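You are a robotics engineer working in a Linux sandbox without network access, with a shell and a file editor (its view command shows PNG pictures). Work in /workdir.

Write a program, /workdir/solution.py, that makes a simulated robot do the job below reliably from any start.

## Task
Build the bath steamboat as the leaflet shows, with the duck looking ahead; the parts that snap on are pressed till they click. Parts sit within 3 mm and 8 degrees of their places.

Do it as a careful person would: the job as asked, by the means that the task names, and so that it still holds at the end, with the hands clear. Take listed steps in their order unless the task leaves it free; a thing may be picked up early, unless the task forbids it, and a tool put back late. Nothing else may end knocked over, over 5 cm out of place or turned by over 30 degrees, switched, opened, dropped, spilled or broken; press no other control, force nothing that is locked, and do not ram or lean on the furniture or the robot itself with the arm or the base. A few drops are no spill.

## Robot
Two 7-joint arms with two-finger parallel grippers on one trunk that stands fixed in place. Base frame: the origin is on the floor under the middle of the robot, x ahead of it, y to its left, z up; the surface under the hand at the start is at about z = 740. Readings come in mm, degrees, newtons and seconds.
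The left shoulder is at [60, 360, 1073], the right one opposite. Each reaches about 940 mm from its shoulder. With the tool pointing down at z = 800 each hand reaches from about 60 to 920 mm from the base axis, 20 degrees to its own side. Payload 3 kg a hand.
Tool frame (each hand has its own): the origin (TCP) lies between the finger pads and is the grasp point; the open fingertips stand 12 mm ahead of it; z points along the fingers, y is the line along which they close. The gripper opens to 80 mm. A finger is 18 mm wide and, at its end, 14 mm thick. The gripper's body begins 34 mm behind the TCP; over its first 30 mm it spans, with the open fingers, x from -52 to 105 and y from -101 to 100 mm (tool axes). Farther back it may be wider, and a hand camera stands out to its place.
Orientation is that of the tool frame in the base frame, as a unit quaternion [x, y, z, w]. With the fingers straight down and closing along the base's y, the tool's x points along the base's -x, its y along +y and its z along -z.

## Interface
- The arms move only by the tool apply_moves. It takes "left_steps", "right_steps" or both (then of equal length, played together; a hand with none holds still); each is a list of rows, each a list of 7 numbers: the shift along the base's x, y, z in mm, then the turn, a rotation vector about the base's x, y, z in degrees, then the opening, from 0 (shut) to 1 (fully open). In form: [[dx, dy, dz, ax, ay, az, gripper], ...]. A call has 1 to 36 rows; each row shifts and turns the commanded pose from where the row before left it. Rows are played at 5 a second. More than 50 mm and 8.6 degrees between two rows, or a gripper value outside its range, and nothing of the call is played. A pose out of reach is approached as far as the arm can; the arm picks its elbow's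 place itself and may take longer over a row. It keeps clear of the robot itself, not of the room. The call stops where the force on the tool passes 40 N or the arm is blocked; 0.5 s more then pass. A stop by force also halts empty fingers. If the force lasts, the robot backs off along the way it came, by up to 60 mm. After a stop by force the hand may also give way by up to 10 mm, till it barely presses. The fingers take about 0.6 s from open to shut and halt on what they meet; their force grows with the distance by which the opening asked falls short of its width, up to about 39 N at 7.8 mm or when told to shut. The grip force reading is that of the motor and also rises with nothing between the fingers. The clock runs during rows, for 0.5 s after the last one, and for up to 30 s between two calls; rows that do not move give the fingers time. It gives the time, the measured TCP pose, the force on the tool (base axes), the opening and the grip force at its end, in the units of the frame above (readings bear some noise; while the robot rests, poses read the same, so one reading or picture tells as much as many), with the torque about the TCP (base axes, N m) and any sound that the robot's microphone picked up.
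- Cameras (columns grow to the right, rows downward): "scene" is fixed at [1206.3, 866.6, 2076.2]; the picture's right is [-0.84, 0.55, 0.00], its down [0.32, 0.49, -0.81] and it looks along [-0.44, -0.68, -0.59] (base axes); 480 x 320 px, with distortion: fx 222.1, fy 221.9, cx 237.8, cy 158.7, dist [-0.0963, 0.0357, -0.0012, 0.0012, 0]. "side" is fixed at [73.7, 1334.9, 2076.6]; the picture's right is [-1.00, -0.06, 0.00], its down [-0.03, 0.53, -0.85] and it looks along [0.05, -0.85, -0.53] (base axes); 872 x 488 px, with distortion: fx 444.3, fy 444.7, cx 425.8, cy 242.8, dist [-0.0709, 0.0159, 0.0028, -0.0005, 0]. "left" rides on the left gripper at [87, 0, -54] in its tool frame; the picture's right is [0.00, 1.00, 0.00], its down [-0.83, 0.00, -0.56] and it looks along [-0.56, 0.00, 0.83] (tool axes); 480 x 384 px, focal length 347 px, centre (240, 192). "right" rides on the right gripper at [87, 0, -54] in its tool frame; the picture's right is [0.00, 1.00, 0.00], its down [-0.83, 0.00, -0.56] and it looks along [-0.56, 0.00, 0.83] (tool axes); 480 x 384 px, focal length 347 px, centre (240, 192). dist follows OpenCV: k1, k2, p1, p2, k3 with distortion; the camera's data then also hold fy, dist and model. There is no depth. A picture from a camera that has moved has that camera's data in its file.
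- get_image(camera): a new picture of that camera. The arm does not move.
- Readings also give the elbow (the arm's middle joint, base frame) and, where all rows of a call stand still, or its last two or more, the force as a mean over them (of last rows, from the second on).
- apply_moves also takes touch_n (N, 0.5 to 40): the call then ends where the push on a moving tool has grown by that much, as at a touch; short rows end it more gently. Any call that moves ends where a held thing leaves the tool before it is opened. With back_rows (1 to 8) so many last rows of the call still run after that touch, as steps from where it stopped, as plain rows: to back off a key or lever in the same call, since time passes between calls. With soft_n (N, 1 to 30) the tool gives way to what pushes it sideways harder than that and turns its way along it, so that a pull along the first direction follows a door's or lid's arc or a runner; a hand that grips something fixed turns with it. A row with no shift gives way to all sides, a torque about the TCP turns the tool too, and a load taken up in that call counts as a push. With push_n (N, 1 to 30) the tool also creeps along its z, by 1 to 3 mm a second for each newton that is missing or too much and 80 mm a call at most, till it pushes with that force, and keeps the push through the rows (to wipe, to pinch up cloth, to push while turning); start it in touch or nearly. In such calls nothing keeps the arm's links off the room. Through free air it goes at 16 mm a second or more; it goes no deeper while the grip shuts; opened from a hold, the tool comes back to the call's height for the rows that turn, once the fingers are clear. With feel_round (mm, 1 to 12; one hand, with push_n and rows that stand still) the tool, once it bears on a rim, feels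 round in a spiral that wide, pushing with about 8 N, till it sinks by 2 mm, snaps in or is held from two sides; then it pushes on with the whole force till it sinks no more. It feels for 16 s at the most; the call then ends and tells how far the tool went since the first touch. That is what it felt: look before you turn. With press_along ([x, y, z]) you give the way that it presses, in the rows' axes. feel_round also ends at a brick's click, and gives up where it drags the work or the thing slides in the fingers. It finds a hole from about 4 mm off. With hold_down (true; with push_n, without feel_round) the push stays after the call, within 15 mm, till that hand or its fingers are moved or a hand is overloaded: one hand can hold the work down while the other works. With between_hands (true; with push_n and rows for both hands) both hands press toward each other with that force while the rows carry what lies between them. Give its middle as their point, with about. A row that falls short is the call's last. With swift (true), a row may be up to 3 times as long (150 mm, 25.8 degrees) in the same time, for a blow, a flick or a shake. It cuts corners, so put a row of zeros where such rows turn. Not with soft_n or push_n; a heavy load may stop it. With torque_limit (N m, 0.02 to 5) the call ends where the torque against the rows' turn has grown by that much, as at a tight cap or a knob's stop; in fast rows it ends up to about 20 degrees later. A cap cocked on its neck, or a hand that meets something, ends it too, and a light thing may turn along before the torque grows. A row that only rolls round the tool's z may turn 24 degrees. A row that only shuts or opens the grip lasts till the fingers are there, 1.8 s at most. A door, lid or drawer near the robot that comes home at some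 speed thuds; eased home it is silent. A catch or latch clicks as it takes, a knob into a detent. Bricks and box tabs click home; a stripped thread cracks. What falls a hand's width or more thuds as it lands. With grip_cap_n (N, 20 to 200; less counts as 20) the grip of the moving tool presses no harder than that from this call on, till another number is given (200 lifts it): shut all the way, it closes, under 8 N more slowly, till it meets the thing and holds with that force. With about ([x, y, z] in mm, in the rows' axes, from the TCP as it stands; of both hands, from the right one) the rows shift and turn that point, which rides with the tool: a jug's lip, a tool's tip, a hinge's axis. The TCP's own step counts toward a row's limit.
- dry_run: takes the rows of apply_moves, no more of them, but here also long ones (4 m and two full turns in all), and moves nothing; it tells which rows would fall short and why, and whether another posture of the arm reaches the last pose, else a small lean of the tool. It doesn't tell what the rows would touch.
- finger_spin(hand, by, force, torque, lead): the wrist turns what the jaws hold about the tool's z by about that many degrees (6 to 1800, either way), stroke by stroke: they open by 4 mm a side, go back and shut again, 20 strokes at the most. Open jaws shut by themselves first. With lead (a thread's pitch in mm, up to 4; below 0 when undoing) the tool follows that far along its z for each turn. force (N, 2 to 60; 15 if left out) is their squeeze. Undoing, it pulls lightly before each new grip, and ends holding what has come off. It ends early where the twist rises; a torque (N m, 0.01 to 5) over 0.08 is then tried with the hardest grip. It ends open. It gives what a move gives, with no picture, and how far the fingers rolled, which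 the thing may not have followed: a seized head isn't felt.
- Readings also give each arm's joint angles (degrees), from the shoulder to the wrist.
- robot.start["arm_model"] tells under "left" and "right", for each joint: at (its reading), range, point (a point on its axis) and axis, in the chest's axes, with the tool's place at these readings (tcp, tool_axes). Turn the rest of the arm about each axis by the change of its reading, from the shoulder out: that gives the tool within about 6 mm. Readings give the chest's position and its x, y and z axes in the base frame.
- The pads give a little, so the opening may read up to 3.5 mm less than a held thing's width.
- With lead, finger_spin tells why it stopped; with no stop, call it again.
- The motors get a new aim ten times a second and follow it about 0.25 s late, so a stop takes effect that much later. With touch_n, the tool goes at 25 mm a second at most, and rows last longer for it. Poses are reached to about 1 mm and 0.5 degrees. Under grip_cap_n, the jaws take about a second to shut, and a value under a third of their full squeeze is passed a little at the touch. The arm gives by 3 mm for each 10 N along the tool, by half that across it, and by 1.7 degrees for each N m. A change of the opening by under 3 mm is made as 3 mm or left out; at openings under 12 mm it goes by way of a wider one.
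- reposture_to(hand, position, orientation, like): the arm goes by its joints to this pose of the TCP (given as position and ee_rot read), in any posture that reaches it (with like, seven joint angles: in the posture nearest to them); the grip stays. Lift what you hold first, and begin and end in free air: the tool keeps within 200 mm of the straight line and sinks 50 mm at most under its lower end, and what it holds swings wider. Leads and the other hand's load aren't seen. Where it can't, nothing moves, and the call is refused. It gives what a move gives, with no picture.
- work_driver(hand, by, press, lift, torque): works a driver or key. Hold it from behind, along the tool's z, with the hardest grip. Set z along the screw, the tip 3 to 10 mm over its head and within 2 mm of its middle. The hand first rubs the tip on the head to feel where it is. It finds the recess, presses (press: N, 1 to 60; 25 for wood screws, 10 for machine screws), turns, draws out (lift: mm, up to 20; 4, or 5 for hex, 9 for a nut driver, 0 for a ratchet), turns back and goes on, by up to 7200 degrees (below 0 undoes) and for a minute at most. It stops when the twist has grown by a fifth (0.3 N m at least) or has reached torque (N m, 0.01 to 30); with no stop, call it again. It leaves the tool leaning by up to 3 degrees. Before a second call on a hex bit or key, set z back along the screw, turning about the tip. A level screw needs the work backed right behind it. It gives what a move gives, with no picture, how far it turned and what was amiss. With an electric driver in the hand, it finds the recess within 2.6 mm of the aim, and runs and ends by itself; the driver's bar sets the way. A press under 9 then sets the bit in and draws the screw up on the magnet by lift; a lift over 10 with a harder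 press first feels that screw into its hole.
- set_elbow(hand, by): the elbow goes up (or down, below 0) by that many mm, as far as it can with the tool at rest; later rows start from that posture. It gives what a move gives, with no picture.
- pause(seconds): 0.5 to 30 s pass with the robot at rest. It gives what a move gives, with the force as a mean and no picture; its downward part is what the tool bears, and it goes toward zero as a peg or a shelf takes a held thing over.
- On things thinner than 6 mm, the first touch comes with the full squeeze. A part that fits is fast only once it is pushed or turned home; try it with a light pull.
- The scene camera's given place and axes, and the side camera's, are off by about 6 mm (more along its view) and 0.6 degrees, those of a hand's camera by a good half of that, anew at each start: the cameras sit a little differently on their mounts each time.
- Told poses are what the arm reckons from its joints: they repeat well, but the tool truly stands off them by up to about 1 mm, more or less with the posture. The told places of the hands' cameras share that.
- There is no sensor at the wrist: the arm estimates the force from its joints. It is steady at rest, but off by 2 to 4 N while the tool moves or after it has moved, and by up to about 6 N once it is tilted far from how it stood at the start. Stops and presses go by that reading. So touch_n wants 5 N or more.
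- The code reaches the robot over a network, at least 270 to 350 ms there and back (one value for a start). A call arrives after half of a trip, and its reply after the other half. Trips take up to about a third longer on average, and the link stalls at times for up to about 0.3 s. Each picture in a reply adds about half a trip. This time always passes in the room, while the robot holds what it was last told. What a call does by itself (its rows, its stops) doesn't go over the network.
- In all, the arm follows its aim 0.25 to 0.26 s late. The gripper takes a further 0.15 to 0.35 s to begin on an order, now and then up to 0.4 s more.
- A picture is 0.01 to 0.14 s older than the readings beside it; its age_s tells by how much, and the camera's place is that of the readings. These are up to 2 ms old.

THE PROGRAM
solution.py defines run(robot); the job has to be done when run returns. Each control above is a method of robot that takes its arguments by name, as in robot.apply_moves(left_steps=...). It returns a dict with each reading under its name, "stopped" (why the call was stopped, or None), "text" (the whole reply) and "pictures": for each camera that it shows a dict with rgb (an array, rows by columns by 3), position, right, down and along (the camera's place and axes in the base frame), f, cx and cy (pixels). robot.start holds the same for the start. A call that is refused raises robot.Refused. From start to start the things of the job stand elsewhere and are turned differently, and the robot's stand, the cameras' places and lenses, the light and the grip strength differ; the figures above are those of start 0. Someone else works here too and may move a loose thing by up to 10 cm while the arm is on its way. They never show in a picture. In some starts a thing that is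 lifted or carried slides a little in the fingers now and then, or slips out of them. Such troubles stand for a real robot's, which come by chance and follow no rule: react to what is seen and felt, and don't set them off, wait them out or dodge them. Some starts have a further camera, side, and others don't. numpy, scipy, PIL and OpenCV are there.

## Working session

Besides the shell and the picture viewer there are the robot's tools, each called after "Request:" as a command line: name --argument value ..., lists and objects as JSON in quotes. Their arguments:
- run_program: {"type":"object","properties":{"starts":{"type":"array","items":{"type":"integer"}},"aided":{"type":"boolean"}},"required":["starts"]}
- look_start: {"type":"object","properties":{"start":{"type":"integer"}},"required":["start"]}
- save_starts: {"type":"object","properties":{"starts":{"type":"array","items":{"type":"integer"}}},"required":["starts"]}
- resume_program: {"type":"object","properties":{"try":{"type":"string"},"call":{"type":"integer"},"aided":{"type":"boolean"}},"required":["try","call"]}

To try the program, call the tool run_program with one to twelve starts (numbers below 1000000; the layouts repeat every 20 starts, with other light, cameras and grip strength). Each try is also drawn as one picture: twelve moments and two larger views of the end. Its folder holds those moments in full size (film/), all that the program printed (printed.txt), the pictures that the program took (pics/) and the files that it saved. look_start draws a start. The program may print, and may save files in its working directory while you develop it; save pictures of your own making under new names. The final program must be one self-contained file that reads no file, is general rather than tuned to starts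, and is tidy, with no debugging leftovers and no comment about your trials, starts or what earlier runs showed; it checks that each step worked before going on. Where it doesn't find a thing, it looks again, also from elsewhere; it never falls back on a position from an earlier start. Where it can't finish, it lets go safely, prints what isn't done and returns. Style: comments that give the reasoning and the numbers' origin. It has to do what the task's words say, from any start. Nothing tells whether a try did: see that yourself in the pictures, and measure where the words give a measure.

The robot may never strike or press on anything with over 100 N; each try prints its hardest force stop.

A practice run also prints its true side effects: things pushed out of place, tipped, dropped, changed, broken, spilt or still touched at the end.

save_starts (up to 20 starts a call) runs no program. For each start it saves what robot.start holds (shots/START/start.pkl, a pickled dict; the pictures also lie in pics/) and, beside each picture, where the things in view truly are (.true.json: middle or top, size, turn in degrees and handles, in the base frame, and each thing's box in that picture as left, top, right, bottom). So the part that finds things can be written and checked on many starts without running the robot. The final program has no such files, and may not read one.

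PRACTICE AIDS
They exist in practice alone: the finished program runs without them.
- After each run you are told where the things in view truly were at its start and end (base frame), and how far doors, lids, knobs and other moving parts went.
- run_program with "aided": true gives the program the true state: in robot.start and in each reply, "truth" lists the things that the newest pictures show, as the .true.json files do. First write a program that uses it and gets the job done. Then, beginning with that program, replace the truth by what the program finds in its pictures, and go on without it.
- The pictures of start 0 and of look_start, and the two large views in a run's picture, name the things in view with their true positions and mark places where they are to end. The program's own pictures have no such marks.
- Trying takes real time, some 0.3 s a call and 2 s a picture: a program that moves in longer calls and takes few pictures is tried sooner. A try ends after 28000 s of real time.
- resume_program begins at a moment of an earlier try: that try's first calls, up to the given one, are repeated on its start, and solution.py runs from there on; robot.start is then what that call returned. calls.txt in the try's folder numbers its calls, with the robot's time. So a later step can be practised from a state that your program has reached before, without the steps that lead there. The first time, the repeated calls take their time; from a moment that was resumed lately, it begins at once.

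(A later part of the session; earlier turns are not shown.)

```bash
cd /workdir && cat src/g_job.py dev/debug.py dev/sum.py dev/lg.py dev/off.py dev/ed.py
```

```text
# ======================================================================================
# The job
# ======================================================================================

TOUCH = 8.0                   # N that count as a touch; the reading is off by up to 4 N in motion
GIVE = 0.7                    # mm by which the aim has to run ahead of the tool for each N of push
SNAP = 1.2                    # a part that snaps on rests this far above its seat till it is pressed
PRESSES = (26, 36)            # N; push fits take up to about 25, and the robot stops by itself at 40
CRAMPED = 8.0                 # a part that costs more than this to take is first stroked to a better place


class Job(Scene):

    def __init__(self, robot):
        super().__init__(robot)
        self.failed = collections.defaultdict(list)          # for each part, the grips that have gone wrong

    # ---- Taking and leaving ----

    def approach(self, arm, goal, within=2.5):
        """The last stretch to a grip, in a straight line and ready to stop at a touch."""
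        before = goal @ shift(z=-14)
        arm.must(arm.go(before, step=12, touch_n=TOUCH + 4))
        arm.settle(before)
        stopped = arm.go(goal, step=3, touch_n=TOUCH, rest=1)
        log('approach', difference(arm.tool, goal), stopped)
        if gap(arm.tool, goal)[0] > within:
            raise Trouble('the fingers meet something on their way to the part')

    def close(self, arm, part, grip, T):
        """Shuts the fingers on a part that is at T."""
        arm.set_opening(0)
        width = arm.read('grip_width')
        log('close', width, grip.width)
        if not max(grip.width - 4.5, 1.5) < width < grip.width + 3:
            raise Trouble(f'the fingers have closed to {width:.0f} mm, not on the {part.name}')
        # Closing brings the part to the middle and squares it, but does not move it along the pads.
        off = (inv(T @ grip.start) @ arm.tool)[:3, 3] * (X + Z)
        arm.part, arm.grip = part, as_grips(grip)[0]
        arm.grip.pose = grip.pose @ shift(*off)
        self.places.pop(part, None)

    def let_go(self, arm, opening, back=BACK):
        arm.part = None
        arm.set_opening(opening)
        slowly = arm.tool @ shift(z=-12)
        arm.must(arm.play([*line(arm.tool, slowly, 4), *line(slowly, arm.tool @ shift(z=-back), 15)], rest=1))

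    def make_room(self, part):
        """Strokes a part out of a tight or far place. Gives whether there was a way to."""
        self.inspect(part)
        strokes = Strokes(self.room(part), self.arms, part, self.places[part])
        arm, stroke = strokes.arm, strokes.best()
        log('stroke', part, stroke and np.r_[stroke[:2], stroke[2][:3, 3], stroke[3][:3, 3] - stroke[2][:3, 3], angle_between(stroke[2][:3, 2], -Z), stroke.drags])
        if stroke is None:
            return False
        _, arm.opening, start, end, drags = stroke
        way = (end - start)[:3, 3]
        self.fly(arm, start @ shift(z=-BACK))
        self.approach(arm, start, within=10)
        pressed = shift(z=-5 * GIVE * drags) @ arm.tool
        self.lose(part, apply(self.places[part], part.middle) + way / 2)
        arm.play([pressed, *line(pressed, shift(*way) @ pressed, 4)], touch_n=2 * TOUCH)
        clear = shift(*6 * Z - 3 * unit(way)) @ arm.tool
        arm.must(arm.play([clear, *line(clear, clear @ shift(z=-BACK), 15)]))
        self.find(part)
        return True

    def plan_pick(self, part, goals):
        for strokes_left in range(4, -1, -1):
            planner = Planner(self.room(part), self.arms, part, self.places[part], *goals())
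            leg = planner.first_leg(self.failed[part])
            log('plan', part, leg, self.places[part])
            if leg.arm and planner.taking < CRAMPED or part is HULL or not (strokes_left and self.make_room(part)):
                break
        if leg.arm is None:
            raise Trouble(f'no way is seen to take the {part.name}')
        return leg

    def pick(self, part, goals):
        """Takes a part from where it lies. Gives the arm that holds it."""
        def cost_now():
            coming = as_grips(leg.grip)
            coming.pose, coming.width = coming.start, coming.span
            return self.room(part).costs([arm], self.places[part][None], coming).min()

        # The plan is made anew till a look from just above the grip bears it out.
        for _ in range(6):
            leg = self.plan_pick(part, goals)
            arm = leg.arm
            planned, hover = cost_now(), self.places[part] @ leg.grip.start @ shift(z=-BACK)
            arm.opening = min(leg.grip.span + 30, WIDEST)
            self.fly(arm, hover)
            if self.track(part, arm.look()):
                goal = self.places[part] @ leg.grip.start
                if cost_now() < planned + 1.5 and max(gap(goal @ shift(z=-BACK), hover)) < 15:
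                    break
        else:
            raise Trouble(f'the {part.name} does not stay where it is seen')
        self.failed[part].append(leg)
        arm.set_opening(self.room(part).finger_costs(goal[None], np.array([leg.grip.span]))[1][0])
        arm.must(arm.go(goal @ shift(z=-BACK)))
        self.approach(arm, goal)
        self.close(arm, part, leg.grip, self.places[part])
        self.failed[part].pop()
        # The part still lies as it did, so one view tells where it has been pushed to.
        pushed = 0.7 + gap(leg.grip.start, leg.grip.pose)[1] / 10
        arm.grip.pose = self.in_hand(arm, arm.look(), [pushed, pushed, 0.2, 0.4, 0.4, 2 * pushed], np.eye(4))[1]
        slowly = shift(z=15) @ arm.tool
        arm.must(arm.play([*line(arm.tool, slowly, 4), *line(slowly, shift(z=40) @ arm.tool, 12)], rest=1))
        self.follow_held(arm, arm.look())
        return arm

    def hand_over(self, giver, planner, grip):
        """Passes the held part to the other hand, which takes it with this grip. Gives that hand's arm."""
        part, taker = giver.part, self.other(giver)
        self.fly(giver, planner.meeting(giver, giver.grip.pose, grip.pose) @ giver.grip.pose)
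        first = giver.look()
        self.follow_held(giver, first)
        T = giver.tool @ inv(giver.grip.pose)
        taker.opening = min(grip.width + 2 * HAND_GAP + 20, WIDEST)
        self.fly(taker, T @ grip.pose @ shift(z=-BACK - 100))
        for back in (BACK, 28):
            taker.must(taker.go(T @ grip.pose @ shift(z=-back), step=20, rest=1))
            view = taker.look()
            T, edges = fit(part, T, [view, first], near(T, [3, 3, 3, 4, 4, 4]), CLOSE, first.screens)
            log('hand', part, T, giver.tool @ inv(giver.grip.pose), edges, 0, view=view, others=first.screens)
            if back == BACK:
                taker.set_opening(grip.width + 2 * HAND_GAP)
        self.approach(taker, T @ grip.pose)
        self.close(taker, part, grip, T)
        self.let_go(giver, giver.grip.width + 2 * HAND_GAP, BACK + 100)
        self.park(giver)
        taker.grip.pose = self.in_hand(taker, taker.look(), [0.5, 0.5, 0.5, 2, 1, 2], taker.tool)[1]
        return taker

    def put_down(self, arm, T):
        """Lays the held part down at T, by touch."""
        part = arm.part
        self.fly(arm, shift(z=45) @ T @ arm.grip.pose)
        self.follow_held(arm, arm.look())
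        goal = T @ arm.grip.pose
        if not arm.go(shift(z=10) @ goal, step=10, touch_n=TOUCH + 4):
            arm.settle(shift(z=10) @ goal)
            arm.go(shift(z=-1.5) @ goal, step=2, touch_n=6, rest=1)
        T = arm.tool @ inv(arm.grip.pose)
        log('put', part, difference(arm.tool, goal))
        opening = self.room().finger_costs(arm.tool[None], np.array([arm.grip.width]))[1][0]
        self.set_boat(T) if part is HULL else self.set_loose(part, T, [])
        self.let_go(arm, opening)
        self.track(part, arm.look())

    # ---- Putting a part on ----

    def seat_seen(self, part, view):
        """Where a part belongs, going by the boat and more closely by the part that it goes onto."""
        if not self.follow_boat(view):
            self.seek(HULL, [view])
            raise Trouble('the boat is not where it was')
        host = STEPS[part].host
        T = self.places[host]
        if host is not HULL:
            T, edges = fit(host, T, [view], near(T, [0.7, 0.7, 0.2, 0.2, 0.2, 1.5]), CLOSE[2:], self.screens(host))
            log('host', host, T, self.places[host], edges, 0, view=view, others=self.screens(host))
        return T @ inv(host.seat) @ part.seat

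    def put_on(self, arm, seat):
        """Brings the held part to its seat and, if it is one that snaps, presses it home."""
        part, step = arm.part, STEPS[arm.part]
        self.fly(arm, shift(z=step.depth + 35) @ seat @ arm.grip.pose)
        for height in (12, 3):
            view = arm.look()
            self.follow_held(arm, view)
            seat = part.twin_near(self.seat_seen(part, view), seat)
            goal = seat @ arm.grip.pose
            if np.isinf(self.room().finger_costs(shift(z=1) @ goal[None], np.array([arm.grip.width]))[0][0]):
                raise Trouble(f'the {part.name} has slid too far in the fingers')
            arm.must(arm.go(shift(z=step.depth + height) @ goal, step=8, touch_n=TOUCH + 4))
            arm.settle(shift(z=step.depth + height) @ goal, within=0.5)
        del self.link.heard[:]
        self.feel_in(arm, goal, step)
        for force in PRESSES * step.snaps:
            if 'snap' not in self.link.heard:
                self.press(arm, arm.tool[2, 3] - goal[2, 3], force)
                log('press', part, force, difference(arm.tool, goal), arm.read('wrist_force'), self.link.heard)
        opening = self.room().finger_costs(goal[None], np.array([arm.grip.width]))[1][0]
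        self.set_loose(part, seat, [])
        self.let_go(arm, opening)
        self.check_seated(arm, part, seat)

    def feel_in(self, arm, goal, step):
        """Lowers the part till it touches. If it has come down on a rim, it is tried a little aside."""
        deep_enough = max(step.depth - 3, (step.depth + SNAP * step.snaps) / 2 + 0.8)
        across = unit(goal[:3, 1] * (X + Y))
        for x, y in [(0, 0), (1.5, 0), (-1.5, 0), (0, 1.5), (0, -1.5), (3, 0), (-3, 0)]:
            tried = shift(*x * np.cross(across, Z) + y * across) @ goal
            arm.settle(shift(z=step.depth + 2.5) @ tried, within=0.5)
            arm.go(shift(z=-1 if step.snaps else 0) @ tried, step=2, touch_n=TOUCH if step.snaps else 6, rest=1)
            left = arm.tool[2, 3] - goal[2, 3]
            log('peck', arm.part, (x, y), difference(arm.tool, tried), arm.read('wrist_force'), self.link.heard)
            if left < deep_enough or 'snap' in self.link.heard:
                return
            arm.go(shift(z=step.depth + 2.5 - left) @ arm.tool)
        raise Trouble(f'the {arm.part.name} does not go in')

    def press(self, arm, left, force):
        """Presses straight down with this force; the tool has `left` mm to go."""
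        aim = shift(z=-left - force * GIVE - 4) @ arm.tool
        if not arm.go(aim, step=2, touch_n=force):
            arm.play([nudge(arm.tool, difference(arm.tool, aim))])        # the aim goes back to where the tool is

    def check_seated(self, arm, part, seat):
        """Counts a part as built if it has clicked where it has to, and is seen in its seat."""
        def errors():
            T, edges = fit(part, seat, views, near(seat, [2, 2, 2, 3, 3, 8]), CLOSE, self.screens(part))
            log('seated', part, T, seat, edges, 0, view=views[0], others=self.screens(part))
            off = apply(T, part.middle) - apply(seat, part.middle)
            if len(views) == 1:                      # one view tells little along its line of sight
                sight = unit(T[:3, 3] - views[0].camera[:3, 3])
                off -= sight * np.clip(off @ sight, -3, 3)
            return T, edges.max() > 0.45, np.linalg.norm(off), gap(part.twin_near(T, seat), seat)[1]

        views, clicked = [arm.look()], 'snap' in self.link.heard
        self.follow_boat(views[0], part)
        seat = part.twin_near(self.places[HULL] @ part.seat, seat)
        T, seen, distance, angle = errors()
        if not clicked and not (seen and distance < 2 and angle < 6):
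            views += self.look_at([arm], apply(seat, part.middle), 190, FROM_ASIDE)
            T, seen, distance, angle = errors()
        if not clicked and not (seen and distance < 3 and angle < 8 and not STEPS[part].snaps):
            self.set_loose(part, T, views) if seen else self.lose(part)
            raise Trouble(f'the {part.name} does not sit right')
        self.built.append(part)
        self.set_boat(self.places[HULL])

    # ---- The whole ----

    def bring(self, part, goals):
        """Takes a part to one of the goals, with as many changes of grip as that needs."""
        for _ in range(6):
            if part not in self.places:
                self.find(part)
            arm = self.pick(part, goals)
            for _ in range(3):
                planner = Planner(self.room(), self.arms, part, arm.tool @ inv(arm.grip.pose), *goals())
                leg = planner.held_leg(arm)
                log('plan', part, leg, arm.tool @ inv(arm.grip.pose))
                if leg.kind != 'hand':
                    break
                arm = self.hand_over(arm, planner, leg.goal)
            if leg.kind == 'home':
                return self.put_down(arm, shift(z=1) @ leg.goal) if part is HULL else self.put_on(arm, leg.goal)
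            if leg.kind != 'table':
                raise Trouble(f'the {part.name} is held awkwardly')
            self.put_down(arm, leg.goal)
        raise Trouble(f'no good grip on the {part.name} is found')

    def free_hands(self):
        """Draws the hands out of whatever they are at, and lays down what they hold."""
        self.link.call('pause', seconds=1)
        for arm in self.arms:
            if arm.has_lost_part:
                self.lose(arm.part, arm.tool[:3, 3])
                arm.part = None
        for arm in self.arms:
            other = self.other(arm)
            beside_other = gap(arm.tool, other.tool)[0] < 150
            if (other.part or not arm.part) and (beside_other or self.room().clearance(arm.tool[None])[0] < 0):
                width = arm.read('grip_width')
                self.let_go(arm, width + 2 * HAND_GAP * (arm.opening < width - 2), BACK + 100 * beside_other)
        for arm in self.arms:
            if arm.part:
                arm.must(arm.go(shift(z=30) @ arm.tool, step=6, rest=1))
                T = arm.tool @ inv(arm.grip.pose)
                self.put_down(arm, Planner(self.room(), self.arms, arm.part, T, [T]).aside(arm))

    def insist(self, step, *arguments, tries=8):
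        """Tries a step till it works. After a mishap the hands are freed and the boat is looked at anew."""
        for attempt in range(tries):
            try:
                if attempt and self.table:
                    self.free_hands()
                    self.check_boat()
                return step(*arguments)
            except Trouble as trouble:
                print(f'Mishap: {trouble}.')
                log('TROUBLE', str(trouble))
        raise Trouble(f'{tries} tries have failed')

    def check_boat(self):
        if HULL not in self.places:
            self.places[HULL] = shift(*self.lost[HULL][:2], TABLE)
            self.find(HULL)
        for view in self.look_at(self.arms, apply(self.places[HULL], HULL.middle), 280, FROM_ABOVE):
            self.track(HULL, view)

    def berth(self):
        """Moves the hull to where it is easier to work on, if that is worth the risk."""
        room = self.room(HULL)
        spots, costs, stay = berths(room, self.arms, self.places)
        if Planner(room, self.arms, HULL, self.places[HULL], spots, costs).first_leg(self.failed[HULL]).cost < stay:
            self.bring(HULL, lambda: (spots, costs))

    def add(self, part):
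        if part not in self.built:
            self.bring(part, lambda: (self.places[HULL] @ part.seat @ part.twins,))

    def build(self):
        self.insist(self.open_eyes, tries=3)
        log('state', self)
        self.insist(self.berth)
        for part in STEPS:
            log('state', self)
            self.insist(self.add, part)

    def withdraw(self):
        self.free_hands()
        for arm in self.arms:
            self.park(arm)


def run(robot):
    job = Job(robot)
    try:
        job.build()
    except Trouble as trouble:
        print(f'Giving up: {trouble}. Not put on:', ', '.join(part.name for part in STEPS if part not in job.built))
    job.insist(job.withdraw, tries=3)


# ---- development only ----
import pickle, time, traceback
np.set_printoptions(precision=1, suppress=True, linewidth=250)
_D = dict(n=0, truth=[], time=0, crops=[], t0=time.time(), pic=-1, rec=[])
_NAMES = {'hull':'boat hull','ballast':'ballast bar','motor':'clockwork motor','wheel':'paddle wheel','mast':'flag mast','ring':'life ring','winder':'wing winder','deck':'boat deck','cabin':'boat cabin','stack':'smokestack','wheelhouse':'wheelhouse','roof':'wheelhouse roof','duck':'duck captain','boat':'boat hull'}
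class _Spy:
    def __init__(s, r): s.r = r; s.start = r.start; s.Refused = r.Refused
    def __getattr__(s, name):
        def call(**kw):
            reply = getattr(s.r, name)(**kw); _D['n'] += 1; _D['time'] = reply.get('time', _D['time'])
            if name == 'get_image': _D['truth'] = reply.get('truth') or []
            if reply.get('heard'): _say('   heard', reply['heard'])
            st = reply.get('stopped')
            if st and 'as much as was asked' not in st: _say('   STOP', st[:150])
            return reply
        return call
def _say(*a):
    with open('log.txt', 'a') as f: print(f"{_D['n']:3d} {_D['time']:4.0f}s", *a, file=f)
def _crop(v, shape, T, others, out=200):
    e = Edges(v, shape, T, 3, [*v.screens, *others])
    c = v.project(apply(T, shape.corners)); lo, hi = np.maximum(c.min(0), 0), np.minimum(c.max(0), v.size); m = (lo + hi) / 2; r = max((hi - lo).max() / 2, 5) + 14
    k = out / (2 * r); A = np.array([[k, 0, -(m[0] - r) * k], [0, k, -(m[1] - r) * k]])
    im = (255 * (cv2.warpAffine(v.rgb, A, (out, out), flags=cv2.INTER_CUBIC) / 255.) ** .8).astype(np.uint8)
    if len(e.pixel):
        for p, q in zip(e.pixel, e.misses(T, .8)[1]): cv2.circle(im, tuple(np.int32((p - (m - r)) * k * 8)), 6, (0, 255, 0) if q > .3 else (255, 0, 255), -1, cv2.LINE_AA, 3)
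    return cv2.imencode('.jpg', im, [1, 90])[1]
def _vs_truth(part, T):
    c = apply(T, (HULL if part.name == 'boat' else part).middle); ts = [t for t in _D['truth'] if t['name'] == _NAMES[part.name]]
    if not ts: return ''
    t = min(ts, key=lambda t: np.linalg.norm(c - t['centre']))
    return f"| err {c - t['centre']} yaw {(heading(T[:3, 0]) - t['yaw'] + 90) % 180 - 90:.0f} tilt {angle_between(T[:3, 2], Z):.0f}/{t['tilt']}"
_ALL = [HULL, *STEPS]
def _dump(job):
    d = dict(job.table.__dict__); d['trays'] = [T for _, T in job.table.trays]
    if _D.get('table') is not job.table: pickle.dump({k: v.astype('f2') if k == 'inland' else v.astype('f') if getattr(v, 'dtype', 0) == float else v for k, v in d.items() if k not in ('heights', 'ground')}, open('table.pkl', 'wb')); _D['table'] = job.table
    _D.setdefault('states', {})[_D['n']] = dict(trays=d['trays'], places={_ALL.index(p): T for p, T in job.places.items()}, built=[_ALL.index(p) for p in job.built], arms=[{k: getattr(a, k) for k in ('mount', 'level', 'wood', 'offsets')} for a in job.arms])
    pickle.dump(_D['states'], open('states.pkl', 'wb'))
def _restore(job, folder, n):
    t = job.table = Table.__new__(Table); t.__dict__ = pickle.load(open(folder + '/table.pkl', 'rb')); t.trays = list(zip(TRAYS.values(), t.trays)); t.inland = t.inland.astype('f')
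    if 'bare' not in t.__dict__: t.bare = np.minimum(t.ground, TABLE); t.rise = np.where(t.heights - t.ground > 20, t.heights - t.ground, 0)
    t._map_trays()
    S = pickle.load(open(folder + '/states.pkl', 'rb')); n = max(k for k in S if k <= n); s = S[n]
    if 'trays' in s: t.trays = list(zip(TRAYS.values(), s['trays'])); t._map_trays()
    job.places = {_ALL[k]: T for k, T in s['places'].items()}; job.built = [_ALL[k] for k in s['built']]; job.sights = {p: [] for p in job.places}; job.set_boat(job.places[HULL])
    for a, d in zip(job.arms, s['arms']): a.__dict__.update(d)
    return n
def log(kind, *a, view=None, others=()):
    if kind == 'state': return _dump(a[0]), _say('state', len(a[0].built))
    if view is not None:
        part, T, T0, edges, matched = a
        d = difference(T, T0); d[:3] = apply(T, part.middle) - apply(T0, part.middle)
        if kind == 'held': d = np.r_[d[:3] @ view.tool[:3, :3], d[3:] @ view.tool[:3, :3]]
        _say(kind, part.name, view.arm.side[0], d, 'e', np.round(edges * 100).astype(int), f'm{matched * 100:.0f}', _vs_truth(part, T))
        _D['crops'].append((_D['n'], kind, part.name, _crop(view, part, T, others)))
        _D['rec'].append(dict(n=_D['n'], kind=kind, name=part.name, T=T, T0=T0, camera=view.camera, tool=view.tool, opening=view.opening, side=view.arm.side, wood=view.arm.wood, truth=_D['truth'], others=[(getattr(s, 'name', None), P) for s, P in others]))
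    elif kind == 'plan':
        part, leg, T = a
        if leg.arm is None: return _say('plan', part.name, 'NONE', T[:3, 3], T[2, :3])
        t = T @ leg.grip.start
        _say('plan', part.name, leg.arm.side[0], leg.kind, f'c{leg.cost:.1f} w{leg.grip.width:.0f} tilt{angle_between(t[:3, 2], -Z):.0f} tw{gap(leg.grip.start, leg.grip.pose)[1]:.0f}', 'at', T[:3, 3].round(), f"real {time.time() - _D['t0']:.0f}s")
    else:
        _say(kind, *[x.name if isinstance(x, Part) else (x or '')[:40] if x is None or isinstance(x, str) else x for x in a])
_run = run
def run(robot):
    try: _run(_Spy(robot))
    except Exception: _say(traceback.format_exc()); print(traceback.format_exc()[-500:])
    finally: pickle.dump((_D['crops'], _D['rec']), open('crops.pkl', 'wb')); _say('END real', time.time() - _D['t0'], 'cpu', time.process_time())
import sys,re,glob
# compact summary of logs: python dev/sum.py 013 [start]
for d in sorted(glob.glob(f'runs/{sys.argv[1]}_start{sys.argv[2] if len(sys.argv)>2 else "*"}'),key=lambda d:int(d.split('start')[1])):
    out=[]; last=None
    for l in open(d+'/log.txt'):
        w=l.split()
        if len(w)<3 or not w[0].isdigit():
            if 'Error' in l or 'Trouble:' in l: out.append(l.strip()[:110])
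            continue
        n,k=w[0],w[2]; t=re.sub(r'\s+',' ',' '.join(w[2:])).replace('[ ','[')
        if k=='plan':
            if w[3]!=last: out.append(f'\n  {w[3][:7]}@{n}'); last=w[3]; prev=None
            if w[4]=='NONE': out.append('NONE'); continue
            key=(w[4],w[5],w[7])
            if key!=prev and (w[5]!='home' or float(w[6][1:])>3): out.append(f'{w[4]}-{w[5]}{w[6][1:]}{w[7]}'+(w[9] if w[9] not in('tw0','tw1','tw2') else ''))
            prev=key
        elif k=='peck':
            if '(0, 0)' not in t: out.append('peck')
        elif k=='press':
            if w[4]!='26' or 'snap' not in t: out.append(t[:60])
        elif k=='approach':
            if 'stopped' in t: out.append(f'touch@{n}')
        elif k=='heard':
            if w[3]!='snap': out.append(f'{t}@{n}')
        elif k in('tray','state','follow','held','boat','host','hand','close','put','seated','Traceback'): pass
        elif k=='END': out.append(f'END {w[1]} real {float(w[4]):.0f} cpu {float(w[6]):.0f}')
        else: out.append(f'<{n} {t[:90]}>')
    s=' '.join(out); s=re.sub(r'\n  \w+@\d+ (?=\n)','',s); s=re.sub(r'\n  \w+@\d+ (?=\n)','',s)
    print(d.split('_')[1]+':',s.replace('\n  ','| '))
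import sys,re
# python dev/lg.py RUN START FROM TO [skip kinds]
r,s,a,b=sys.argv[1:5]; skip=set(sys.argv[5:])|{'tray','state'}; last=None
for l in open(f'runs/{r}_start{s}/log.txt'):
    w=l.split()
    if len(w)>2 and w[0].isdigit() and int(a)<=int(w[0])<=int(b) and w[2] not in skip:
        if w[2]=='held' and last==(w[0],'held') and 'multi' not in skip: continue
        last=(w[0],w[2]); print(w[0],re.sub(r'\s+',' ',' '.join(w[2:])).replace('[ ','[').replace('-0. ','0 ').replace('. ',' ').replace(' m0 |','')[:150])
# offline helper: job with a restored state
import types,sys,os,pickle,glob
for f in sorted(glob.glob('src/*.py')): exec(open(f).read())
exec(open('dev/debug.py').read())
_say=print
_st=pickle.load(open('shots/0/start.pkl','rb'))
def job_of(run,n=10**6):
    job=Job(types.SimpleNamespace(start=_st)); _restore(job,run,n); return job
def log(kind,*a,**k): print('   ',kind,*[getattr(x,'name',x) for x in a if not isinstance(x,Job)])
def pick_cost(job,room,part,T):
    G=grips_for(part,T[2,:3]); G.pose,G.width=G.start,G.span
    c=(room.costs(job.arms,T[None],G)[:,0]+G.cost).min(0); return round(c.min(),1),round(G.width[c.argmin()],1)
import json
def views_of(run,job):
    V=[]
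    for f in sorted(glob.glob(run+'/pics/*.png')):
        n,side=os.path.basename(f)[:-4].split('_')
        if n=='000' or side not in('left','right'): continue
        d=json.load(open(f[:-4]+'.json')); d['rgb']=cv2.imread(f)[...,::-1].copy()
        v=View(d,job.arms[side=='right'],80); v.n=int(n); V.append(v)
    return V
def eyes(run):
    """open_eyes on the recorded pictures"""
    job=Job(types.SimpleNamespace(start=_st)); V=views_of(run,job); it=iter(V)
    job.fly=lambda *a:None
    for a in job.arms: a.look=lambda:next(it)
    job.find_lost=lambda:None
    job.open_eyes(); return job,V
def sub(f,a,b,n=1):
    f='/workdir/src/'+f if '/' not in f else f
    s=open(f).read(); assert s.count(a)>=1,(f,a); assert n==0 or s.count(a)==1,('many',f,a); open(f,'w').write(s.replace(a,b))
def block(f,start,end,new):
    """replace from the line that has start up to (not including) end"""
    f='/workdir/src/'+f if '/' not in f else f
    s=open(f).read(); assert s.count(start)==1,(f,start,s.count(start)); i=s.index(start); j=s.index(end,i+len(start)) if end else len(s); open(f,'w').write(s[:i]+new+s[j:])
```

```bash
cd /workdir && ls runs | tail -25 && python dev/sum.py 018 | cut -c1-1500; cat dev/e9.py
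```

```text
015_start11
015_start17
015_start5
015_start7
016_start1
016_start11
016_start12
016_start17
016_start5
016_start7
017_start18
017_start27
017_start5
017_start7
018_start10
018_start11
018_start2
018_start3
018_start4
018_start5
018_start6
018_start7
018_start8
018_start9
019_start8
start2: <59 found ring [679.5 -245.4 744.2] [-0. 0. 1.] 8> | motor@77 l-table6.1w38 | ballast@120 l-table6.3w20 | ring@223 r-home3.7w37 | duck@251 r-table11.2w41 r-hand5.9w36 <281 TROUBLE the fingers have closed to 30 mm, not on> <295 TROUBLE the fingers have closed to 30 mm, not on> <302 found duck [689.3 -251.3 760.5] [-0.2 1. -0.2] 1> peck peck peck peck peck peck <368 TROUBLE the duck does not go in> | winder@407 l-hand8.4w14tw13 | stack@475 r-table7.3w18 r-hand8.5w17tw13 <532 found stack [813. -69. 749.3] [-0. 1. -0.] 1> peck | mast@631 r-hand7.7w6 press mast 26 [1.5 -0.2 3.7 -0.1 -0. 0.1] [0.1 0.6 2.7] [] <671 STOP stopped in row 13 (left hand): the force on the tool passed its limit at 41 N (the re> press mast 36 [3.5 -1. 3.4 -0.4 -0.5 0.1] [-1.3 0.9 5.2] [] <674 TROUBLE the mast does not sit right> <697 TROUBLE stopped in row 2 (left hand): the force> <706 found mast [676. 305.6 752.7] [0.1 1. -0.1] 1> l-hand4.0w13 press mast 26 [0.9 0.5 3.9 0. 0.1 0.3] [1. -1.4 2.3] [] press mast 36 [2.4 0.5 3.8 0. -0.1 0.3] [-0.1 -1.4 5.7] [] <753 TROUBLE the mast does not sit right> peck peck peck peck press mast 26 [-0.1 -0.9 1.8 -0.1 -0.2 -0.3] [0.8 -0.1 3.2]  press mast 36 [1.2 -1.8 1.6 -0.1 -0.8 -0.3] [-2.3 1. 3.5] [] <800 TROUBLE the mast does not sit right> peck peck peck peck peck peck <853 TROUBLE the mast does not go in> <865 found mast [692.9 318.5 754. ] [0.1 1. -0.1] 1> l-hand3.4w13 peck peck press mast 26 [1.4 -0.3 3.9 0.4 0.1 -0. ] [0. -0.4 1.2] [] press mast 36 [3.4 
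start3: | ballast@72 touch@79 <79 TROUBLE the fingers meet something on their way> <86 found ballast [663.5 397.7 744.2] [0. 0. 1.] 1> | duck@186 r-hand6.8w36 | winder@231 l-table11.6w34 l-hand5.0w14 peck peck peck | cabin@313 <326 SLID [-0.1 -0.2 4.1 0.3 -0.3 0.3]> | stack@342 r-table8.9w44 r-hand3.4w17 r-hand6.9w17 | wheelho@447 peck peck | mast@510 r-table10.2w13 r-hand3.4w13 <555 TROUBLE the fingers meet something on their way> <569 found mast [662.1 -383.9 760.3] [0.1 1. -0.2] 1> press mast 26 [0.6 -1.1 3.6 -0. -0.2 0.1] [0.7 0.3 2.4] [] press mast 36 [2.2 -1.8 0.5 -0.5 -0.4 0.2] [-1.6 1.4 4.1] [] <618 TROUBLE the mast does not sit right> <637 TROUBLE stopped in row 2 (left hand): the force> <649 found mast [683.8 318. 752.3] [-0. 1. -0.1] 1> l-hand5.8w6 l-hand5.9w13 press mast 26 [0.9 0.5 3.4 0. -0.3 -0. ] [0.2 -1.7 -1.8] [] press mast 36 [1.2 0.5 1.7 0.1 -0.3 -0. ] [0. -0.7 -1.5] [] <694 TROUBLE the mast does not sit right> press mast 26 [1.2 -0.7 3.3 0.1 -0.3 -0.1] [-0.6 0.8 2.5] [] press mast 36 [3.4 -2.1 2.7 -0.2 -0.3 -0.1] [-1.2 1.2 4.4] [ <724 TROUBLE the mast does not sit right> <732 found mast [623.7 -26.9 854.2] [0. 0. 1.] 1> <735 found mast [633.2 -17.7 853.6] [0. -0. 1.] 1> <756 TROUBLE stopped in row 2 (left hand): the force> <765 found mast [694.3 329.8 751.7] [-0.1 -1. -0. ] 1> l-hand4.1w13 press mast 26 [0.9 1.3 3.9 -0.1 -0.7 0.3] [0. -0.4 -0.9] [] press mast 36 [3. 2.5 1.1 0.2 -0.7 0.3] [-0.3 -0.9 -3. ] [] <812 TROUBLE the mast does not sit right> press 
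start4: | ballast@76 l-table7.5w50 <86 SLID [2.8 -0.3 0.2 -1.1 0.1 2.3]> l-table6.5w20 l-table6.5w20 l-table6.5w20 l-table6.5w20 | ring@247 r-home3.7w37 NONE <261 TROUBLE the ring is held awkwardly> NONE
start5: | ballast@70 l-table7.3w50 l-table6.3w20 | deck@161 peck peck peck peck peck peck <210 TROUBLE the deck does not go in> <214 SLID [-0.4 0.2 6. -0.1 -0.7 -0.1]> | ring@252 r-home3.7w37 | duck@280 r-hand5.9w36 | cabin@348 l-table8.0w70 <378 STOP stopped in row 8 (left hand): the held thing left the tool; the commanded pose is now> <378 TROUBLE stopped in row 8 (left hand): the held t> <385 found cabin [667.1 235.8 744.4] [0. 0. 1.] 1>
start6: | motor@48 l-home3.5w32 | ballast@76 l-table6.3w20 | duck@194 r-table11.1w41 r-hand5.5w36 | winder@259 l-hand7.0w34 <293 SLID [3.1 0.1 -0.6 -0.1 2.1 -0.6]> peck peck peck peck peck peck | stack@368 r-table9.4w44 r-hand3.4w17 r-table7.0w18 | wheelho@479 <493 SLID [0. -0. 2.8 0. -0.1 -0.2]> | mast@542 NONE <544 strokes 356 138> <544 stroke mast [-1.2 4. 850.1 -317.9 769.8 -75.3 36.7 0. 18.8 0. ]> <553 found mast [830.1 -304.7 753.3] [0.2 1. -0.1] 1> r-hand7.9w6 NONE <557 strokes 273 133> <557 stroke mast [-1.3 40. 862.5 -312.3 768.8 -52.2 28. 0. 24. 0. ]> <569 found mast [770.8 -290.7 752.7] [0. 1. -0.1] 1> r-hand4.0w13 heard pop@612 press mast 26 [1.5 -0.7 3.4 -0.1 -0. 0.1] [-1.4 0.4 -0.8] [' press mast 36 [3.7 -1.2 -1.8 -0.7 -0.4 -0.1] [-3.4 1.6 2.1]  END 1534s real 3069 cpu 248
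start7: | ballast@72 l-table6.3w20 | duck@202 r-hand6.9w36 | winder@248 l-hand5.1w14 | cabin@289 peck peck | stack@322 r-table9.4w44 r-hand3.4w17
start8: | ballast@70 l-home3.1w20 | deck@126 <140 STOP stopped in row 8 (left hand): the held thing left the tool; the commanded pose is now> <140 TROUBLE the deck has slipped out of the fingers> <147 found deck [624.5 191.9 746.4] [-0. -0.1 1. ] 1> <158 STOP stopped in row 7 (left hand): the held thing left the tool; the commanded pose is now> <158 TROUBLE stopped in row 7 (left hand): the held t> <165 found deck [625.5 192.2 745.3] [0. -0. 1.] 1> <178 SLID [-0.3 -0.1 5.8 0.3 -0.9 0.2]> | ring@189 r-home4.5w37 | duck@217 r-hand6.9w36 <232 SLID [-1.8 -0.6 2.8 -2.1 0.3 1.2]> | winder@264 l-hand7.5w34 peck | stack@339 r-table13.1w17tw13 <354 SLID [0.5 -0.2 0.9 0.7 -9.9 1.3]> r-hand3.4w17 r-hand6.0w17 | roof@471 heard snap, pop@491 | mast@494 r-hand12.8w13tw40 <503 STOP stopped in row 1 (right hand): the force on the tool passed its limit at 40 N (the re> press mast 26 [2.4 -3.1 2.9 -0.1 -0.3 0.3] [-1. 1.6 2.4] [] <541 STOP stopped in row 13 (left hand): the force on the tool passed its limit at 41 N (the re> press mast 36 [4. -4.8 2.8 -0.5 -0.6 0.3] [-1.4 2.6 3.4] [] <546 TROUBLE the mast does not sit right> press mast 26 [2.9 -1.8 3.8 -0.4 -0.2 0. ] [-0.6 1.9 0.9] [] press mast 36 [4.1 -4.6 3.1 -0.8 -0.6 0. ] [-2.5 2.2 4. ] [] <586 TROUBLE the mast does not sit right> press mast 26 [1.6 -2.1 4.1 -0.3 -0.2 0. ] [-1.9 1.7 4.5] [] <621 STOP stopped in row 13 (left hand): the force on the tool passed its limit at 43 N (the re> press mast 36 [2.9 -3.7 3.4 -0.7 -0.7 -0.2] [-1.8 1.3 
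start9: | ballast@72 l-table7.3w50 l-table6.3w20 | ring@183 r-home3.7w37 <186 found ring [703. -292.4 745. ] [-0. 0. 1.] 1> | duck@213 r-hand7.8w36 r-table10.0w36 r-hand5.8w36 | stack@324 r-hand7.2w17 r-table9.3w44 r-hand3.4w17 | mast@477 r-hand7.6w6 NONE <481 strokes 257 142> <481 stroke mast [-0.5 40. 848.5 -480.7 772.3 -51.2 55.1 0. 18.8 0. ]> <488 found mast [825. -442.1 753. ] [0.2 1. -0.1] 1> press mast 26 [1.2 -0.6 3.6 0.1 0.2 -0.2] [-1.1 -1.1 3.3] [] <534 STOP stopped in row 14 (left hand): the force on the tool passed its limit at 62 N (the re> press mast 36 [1.4 -2. -2. -0.4 0.1 -0.1] [-0.2 -0.5 2.9] [] <539 TROUBLE the mast does not sit right> press mast 26 [0.9 -0.7 3.5 0.2 -0.1 -0.3] [-0.5 -1.1 2.4] [ press mast 36 [2.3 -1.8 2.3 -0.6 -0.4 0.3] [-0.5 -1.3 4.4] [ <577 TROUBLE the mast does not sit right> press mast 26 [1.3 -0.1 4. -0. 0.1 0.4] [-0.2 -0.6 2.9] [] <606 STOP stopped in row 15 (left hand): the force on the tool passed its limit at 46 N (the re> press mast 36 [2.4 -3. -1.4 -0.6 -0.1 0.3] [-1.2 0.2 3.9] [] <611 TROUBLE the mast does not sit right> <629 SLID [-1.6 -0.1 -2.9 0.1 0.6 0.4]> press mast 26 [0.5 -0.9 3.6 -0.1 -0.3 0. ] [0.3 -0.3 2.9] [] press mast 36 [2.5 -1.9 1.7 -0.7 -0.7 0. ] [-1.4 -0.6 4.2] [ <648 TROUBLE the mast does not sit right> <657 TROUBLE stopped in row 5 (right hand): the force> press mast 26 [1. -0.6 2.2 -0.2 0.1 -0.1] [1.1 -2.3 2.5] [] <687 STOP stopped in row 13 (left hand): the force on the tool passed its limit at 54 N (the re
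start10: | hull@29 r-home4.5w3 <42 STOP stopped in row 7 (right hand): the held thing left the tool; the commanded pose is no> <42 TROUBLE the hull has slipped out of the fingers> <45 found hull [747.4 -30.7 740.3] [0. 0. 1.] 1> | ballast@96 l-table7.3w50 | ring@187 <215 TROUBLE the ring does not sit right> | duck@248 r-hand7.2w36 | winder@292 l-hand6.1w14 | cabin@330 l-home3.3w46 | stack@356 r-table14.7w18tw25 <368 SLID [-2.8 -0.1 3.3 -0.1 2.4 -0.1]> heard snap, pop@402
start11: | ballast@83 l-table7.3w50 l-table6.3w20 | ring@189 r-home3.7w37 | duck@211 r-table8.0w36 <225 STOP stopped in row 6 (right hand): the held thing left the tool; the commanded pose is no> <225 TROUBLE the duck has slipped out of the fingers> <230 found duck [604.1 -421.1 757.7] [-0.4 0.9 0. ] 1> r-table14.0w41 r-hand5.7w36 | stack@347 r-hand9.6w17tw25 r-hand5.9w17 <403 STOP stopped in row 7 (right hand): the held thing left the tool; the commanded pose is no> <403 TROUBLE the stack has slipped out of the fingers> <408 found stack [811.7 -225.1 753.5] [0. 1. -0.] 1> | mast@510 r-table14.1w6 r-hand3.4w13 press mast 26 [0.9 -0.9 3.7 0.2 0.2 0.2] [0.8 -0.9 1.4] [] press mast 36 [2.8 -3. -1.3 -0.5 -0.3 0.2] [-0.6 0. 3.2] [] <579 TROUBLE the mast does not sit right> press mast 26 [1.6 -0.1 3.9 -0.2 -0.3 -0. ] [-1.5 0.2 0.2] [ <612 STOP stopped in row 14 (left hand): the force on the tool passed its limit at 40 N (the re> press mast 36 [2.6 -2.3 -1. -0.5 -0.5 -0.2] [0.1 -1.2 -0.3]  <615 TROUBLE the mast does not sit right> peck peck peck peck peck heard pop@662 press mast 26 [0.8 -3.8 -0.8 -0.3 -0.4 -0.1] [0.2 -0.2 0.6]  press mast 36 [2.9 -6.6 -3.9 -0.9 -0.4 -0.2] [0.8 -1.2 -2.6] <668 TROUBLE the mast does not sit right> <674 found mast [737.9 -132.9 748. ] [0.1 1. -0.1] 1> r-hand4.1w13 <698 TROUBLE the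 arm falls short of its goal> press mast 26 [0.7 -1. 4. -0. -0.2 0.2] [-0.3 -0.7 1. ] [] <757 STOP stopped in row 14 (left hand): the force on the tool passed its limit at 44
def run(robot):
    link=Link(robot); arm=Arm(link,'right'); arm.opening=0; T0=arm.tool
    def row(dz):
        r=link.call('apply_moves',right_steps=[[0,0,dz,0,0,0,0],[0]*7,[0]*7]); print(dz,difference(arm.tool,T0).round(1),arm.read('wrist_force'),arm.read('ft_torque')*10,r.get('heard'),(r['stopped'] or '')[:20]); return r
    for k in range(14):
        row(-2)
        if arm.read('wrist_force')[2]>33: break
    for j in range(k+1): row(2)
```

```bash
cd /workdir && python dev/lg.py 018 2 249 408 boat | cut -c1-140
```

```text
251 seated ring r [-0.6 -1.7 2 0.2 0.1 -0.6] e [75] err [0.9 -1.6 0.9] yaw -0 tilt 1/0
251 plan duck r table c11.2 w41 tilt3 tw0 at [655 -442 758.] real 898s
253 follow duck r [-0.3 0.4 -0.7 -5 0.7 -0.9] e [73 74 70] m75 | err [1.4 -0.6 -0.3] yaw -0 tilt 107/107
259 approach [0.1 -0.6 0.3 -0.1 -0.1 0.2]
260 close 42.9 40.6
261 held duck r [0.9 0.3 0.4 0.3 -0.1 0.5] e [67] err [0.9 -1.4 0.4] yaw -1 tilt 108/107
263 held duck r [-0.2 0 0.3 0 -0.1 0.2] e [67] err [1 -0.9 0.2] yaw -1 tilt 108/107
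263 plan duck r table c9.8 w41 tilt2 tw1 at [654 -443 798.] real 937s
265 held duck r [-0.2 0 0.2 0 -0.1 0.3] e [65] err [1.3 -1 0.3] yaw -1 tilt 108/107
269 put duck [-0.6 -0.4 -0.8 -0.1 0.2 -0.2]
272 follow duck r [-0.8 0 -1 -0.6 0 0.4] e [72] m85 | err [0.7 -1.4 -0.1] yaw 0 tilt 108/107
272 plan duck r hand c5.9 w36 tilt35 tw0 at [694 -258 763.] real 968s
274 follow duck r [-0.4 -0.1 -0.9 -0.5 -0.5 -0.2] e [72 72] m85 | err [0.2 -1.5 -0.1] yaw -0 tilt 108/107
280 approach [0.5 -0.6 0.1 0.2 0.1 0.1]
281 close 30.4 36.0
281 TROUBLE the fingers have closed to 30 mm, not on
286 plan duck r hand c5.9 w36 tilt35 tw0 at [694 -258 763.] real 1002s
288 follow duck r [0.3 -0.4 -0.5 -0.1 1.1 0.2] e [47 72 72] m77 | err [3.6 3.1 0.3] yaw -20 tilt 107/99
294 approach [0.2 0.2 0.6 0.1 0 -0.1]
295 close 29.6 36.0
295 TROUBLE the fingers have closed to 30 mm, not on
300 plan duck r hand c6.5 w36 tilt12 tw0 at [694 -258 763.] real 1201s
302 follow duck r [0 1 -0.9 0.4 -0.3 -0.1] e [28 47 72 72] m64 | err [4.6 2.1 0 ] yaw -28 tilt 108/99
302 found duck [689.3 -251.3 760.5] [-0.2 1 -0.2] 1
302 plan duck r hand c6.5 w36 tilt34 tw0 at [689 -251 761.] real 1211s
304 follow duck r [0.3 -0.8 -0.9 -0.1 -0.1 -0.1] e [74 68] m88 | err [0.7 -0.7 -0.6] yaw 0 tilt 101/99
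309 approach [0.1 0.5 -0.1 0.2 -0.2 -0.2]
310 close 33.0 36.0
311 held duck r [0 -0.4 0.2 0 -0.1 0 ] e [71] err [0.7 -0.9 0 ] yaw 0 tilt 101/99
313 held duck r [-0.3 0 0.3 0 -0.1 0 ] e [64] err [0.4 -0.8 -0.3] yaw 0 tilt 101/99
313 plan duck r hand c4.9 w36 tilt34 tw0 at [689 -252 800.] real 1239s
315 held duck r [-0.2 0 0.3 0 0 0 ] e [71] err [0.2 -0.9 -0.4] yaw 0 tilt 66/64
318 hand duck l [-0.1 -0.6 -0.9 0.5 0.7 0.3] e [68 72] err [0 -1.8 -1.2] yaw 0 tilt 65/64
321 hand duck l [-0.4 0 -0.8 1.9 -0.5 -0.3] e [66 71] err [-0.3 -1.3 -1 ] yaw -1 tilt 64/64
326 approach [-0.7 0.9 0.3 0.3 0 -0.1]
327 close 24.4 27.2
331 held duck l [0.2 0 -0.4 -1 0 1 ] e [65] err [-0.6 -0.6 -0.7] yaw -1 tilt 65/64
331 plan duck l home c0.5 w27 tilt69 tw1 at [724 109 853.] real 1305s
334 held duck l [0.2 -0.2 0 -0.1 0 0 ] e [62] err [-0.4 -1.2 -0.8] yaw -2 tilt 1/1
334 host deck l [0 0.3 -0.2 0.1 -0.1 0.1] e [70] err [-0.2 0.8 -1.4] yaw 0 tilt 0/0
336 held duck l [0 -0.2 -0.1 -0.1 0 0 ] e [59] err [-0.1 -0.7 -1.5] yaw -2 tilt 1/0
336 host deck l [0 0.4 -0.2 0 -0.1 0 ] e [70] err [-0.3 0.9 -1.6] yaw 0 tilt 1/0
344 peck duck (0, 0) [-0.2 -0.2 7.7 -0.2 0 0.1] [1.8 0.3 -0.1] []
348 peck duck (1.5, 0) [0.3 0.1 7.7 -0.2 -0.1 -0.4] [0 -0.6 0 ] []
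351 peck duck (-1.5, 0) [0.1 -0.6 8.5 -0.1 0 0 ] [0.9 0.4 -0.2] []
356 peck duck (0, 1.5) [0 -1.1 7.6 0 0.1 0 ] [-0.7 -0.2 -0.6] []
359 peck duck (0, -1.5) [0.8 -0.9 8.5 -0.2 -0.1 0 ] [0.6 -1.6 0.3] []
363 peck duck (3, 0) [1.3 -0.1 9 -0.2 -0.3 0 ] [-0.1 -0.3 -0.7] []
367 peck duck (-3, 0) [0.3 -0.4 10.2 -0.2 0.2 0 ] [-0.9 0 -0.4] []
368 TROUBLE the duck does not go in
372 held duck l [0 -0.1 -0.1 0 0.1 0 ] e [59] err [0.1 -0.4 -1.5] yaw -2 tilt 0/0
377 put duck [0.3 0.3 -1.9 0 0.3 -0.1]
380 follow duck l [0.2 1.1 -1.6 -0.1 -0.1 1.5] e [65] m92 | err [0.4 0.4 -1.3] yaw -1 tilt 0/0
383 plan duck l home c0.1 w27 tilt0 tw0 at [672 348 744.] real 1488s
386 follow duck l [-0.2 -0.4 -1 -0.5 -0.1 0.7] e [67 65] m94 | err [0.2 0.1 -0.6] yaw 0 tilt 1/0
390 approach [0 0.4 -0.6 0 0 0 ]
391 close 24.7 27.2
392 held duck l [0.1 0.1 0 0 0 0 ] e [71] err [-0.1 0.2 -1.1] yaw 0 tilt 1/0
394 held duck l [-0.1 0 0 0 -0.1 0 ] e [71] err [-0.1 0 -0.7] yaw -0 tilt 1/0
394 plan duck l home c0.1 w27 tilt1 tw0 at [672 347 784.] real 1524s
396 held duck l [-0.1 0.1 0 0 -0.1 0 ] e [70] err [0.7 0.3 -0.1] yaw 0 tilt 0/1
396 host deck l [0 0.3 -0.2 0.1 0 0 ] e [70] err [0.4 0.8 -1.4] yaw 0 tilt 0/0
399 held duck l [-0.1 0.1 0 0 0 0 ] e [70] err [0.6 -0.6 -0.1] yaw -0 tilt 0/1
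399 host deck l [0 0.3 -0.2 0.2 -0.1 -0.1] e [70] err [0.3 0.8 -1.3] yaw -0 tilt 1/0
403 peck duck (0, 0) [0 -0.4 1.8 -0.3 -0.2 -0.1] [-0.6 0.1 2.5] []
404 heard snap
404 press duck 26 [2.8 -1.1 0.7 -0.5 -0.6 0.2] [0.3 0.4 0.8] ['snap']
407 seated duck l [0 -0.8 -0.2 -1 -0.3 1 ] e [64] err [0.5 -0.8 -2.2] yaw 1 tilt 1/0
407 plan winder l hand c8.4 w14 tilt6 tw13 at [666 208 753.] real 1831s
```

```bash
cd /workdir && cat dev/crops.py dev/view.py; python dev/crops.py 018_start2 "249<n<408 and name=='duck'" 8
```

```text
import pickle,sys,cv2
sys.path.insert(0,'dev'); from view import montage,save
C=pickle.load(open(sys.argv[1]+'/crops.pkl','rb'))[0]
cond=sys.argv[2] if len(sys.argv)>2 else 'True'
C=[c for c in C if eval(cond,dict(n=c[0],kind=c[1],name=c[2]))]
save('tmp/v.png',montage([cv2.imdecode(c[3],1) for c in C],int(sys.argv[3]) if len(sys.argv)>3 else 8,float(sys.argv[4]) if len(sys.argv)>4 else 1,[f'{c[0]} {c[1]} {c[2]}' for c in C])); print(len(C))
import pickle,sys,numpy as np,cv2
def montage(ims,cols,scale=1,labels=None):
    ims=[cv2.resize(i,None,fx=scale,fy=scale,interpolation=cv2.INTER_CUBIC if scale>=1 else cv2.INTER_AREA) for i in ims]
    h=max(i.shape[0] for i in ims); w=max(i.shape[1] for i in ims)
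    rows=(len(ims)+cols-1)//cols
    W=np.zeros((rows*h,cols*w,3),np.uint8)
    for k,i in enumerate(ims):
        y,x=k//cols*h,k%cols*w; W[y:y+i.shape[0],x:x+i.shape[1]]=i
        if labels: cv2.putText(W,str(labels[k]),(x+3,y+14),0,0.5,(0,0,0),3); cv2.putText(W,str(labels[k]),(x+3,y+14),0,0.5,(255,255,255),1)
    return W
def save(name,im): cv2.imwrite(name,im[...,::-1])
if __name__=='__main__':
    S=pickle.load(open(sys.argv[1]+'/shots.pkl','rb'))
    idx=eval(sys.argv[2]) if len(sys.argv)>2 and sys.argv[2]!='all' else range(len(S))
    cols=int(sys.argv[3]) if len(sys.argv)>3 else 4
    sc=float(sys.argv[4]) if len(sys.argv)>4 else 1
    save('tmp/v.png',montage([S[i]['rgb'] for i in idx],cols,sc,[f"{i} {S[i]['tag']}" for i in idx]))Traceback (most recent call last):
  File "/workdir/dev/crops.py", line 3, in <module>
    C=pickle.load(open(sys.argv[1]+'/crops.pkl','rb'))[0]
                  ~~~~^^^^^^^^^^^^^^^^^^^^^^^^^^^^^^^
FileNotFoundError: [Errno 2] No such file or directory: '018_start2/crops.pkl'
```

```bash
cd /workdir && ls runs/018_start2 runs/018_start2/pics | head -20; ls runs/018_start2/pics | awk -F_ '$1>250 && $1<405' | tr '\n' ' '; sed -n 336,346p runs/018_start2/calls.txt | cut -c1-260
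```

```text
runs/018_start2:
calls.txt
crops.pkl
film
film.png
log.txt
pics
printed.txt
solution.py
states.pkl
table.pkl

runs/018_start2/pics:
000_left.json
000_left.png
000_right.json
000_right.png
000_scene.json
000_scene.png
000_side.json
258_left.json 258_left.png 262_right.json 262_right.png 268_right.json 268_right.png 270_right.json 270_right.png 272_right.json 272_right.png 277_right.json 277_right.png 288_right.json 288_right.png 291_right.json 291_right.png 299_right.json 299_right.png 301_right.json 301_right.png 303_right.json 303_right.png 311_right.json 311_right.png 313_right.json 313_right.png 326_right.json 326_right.png 328_right.json 328_right.png 341_right.json 341_right.png 343_right.json 343_right.png 345_right.json 345_right.png 352_right.json 352_right.png 355_right.json 355_right.png 357_right.json 357_right.png 360_left.json 360_left.png 363_left.json 363_left.png 374_left.json 374_left.png 377_left.json 377_left.png 379_left.json 379_left.png 336 748.8 s get_image
337 751.2 s apply_moves
338 752.7 s apply_moves
339 754.2 s apply_moves
340 755.6 s apply_moves
341 757.2 s apply_moves
342 758.7 s apply_moves
343 760.2 s apply_moves
344 762.4 s apply_moves
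345 763.7 s apply_moves
346 765.2 s apply_moves
```

```bash
cd /workdir && python dev/crops.py runs/018_start2 "249<n<408 and (name=='duck' or kind=='host')" 8
```

```text
29
```

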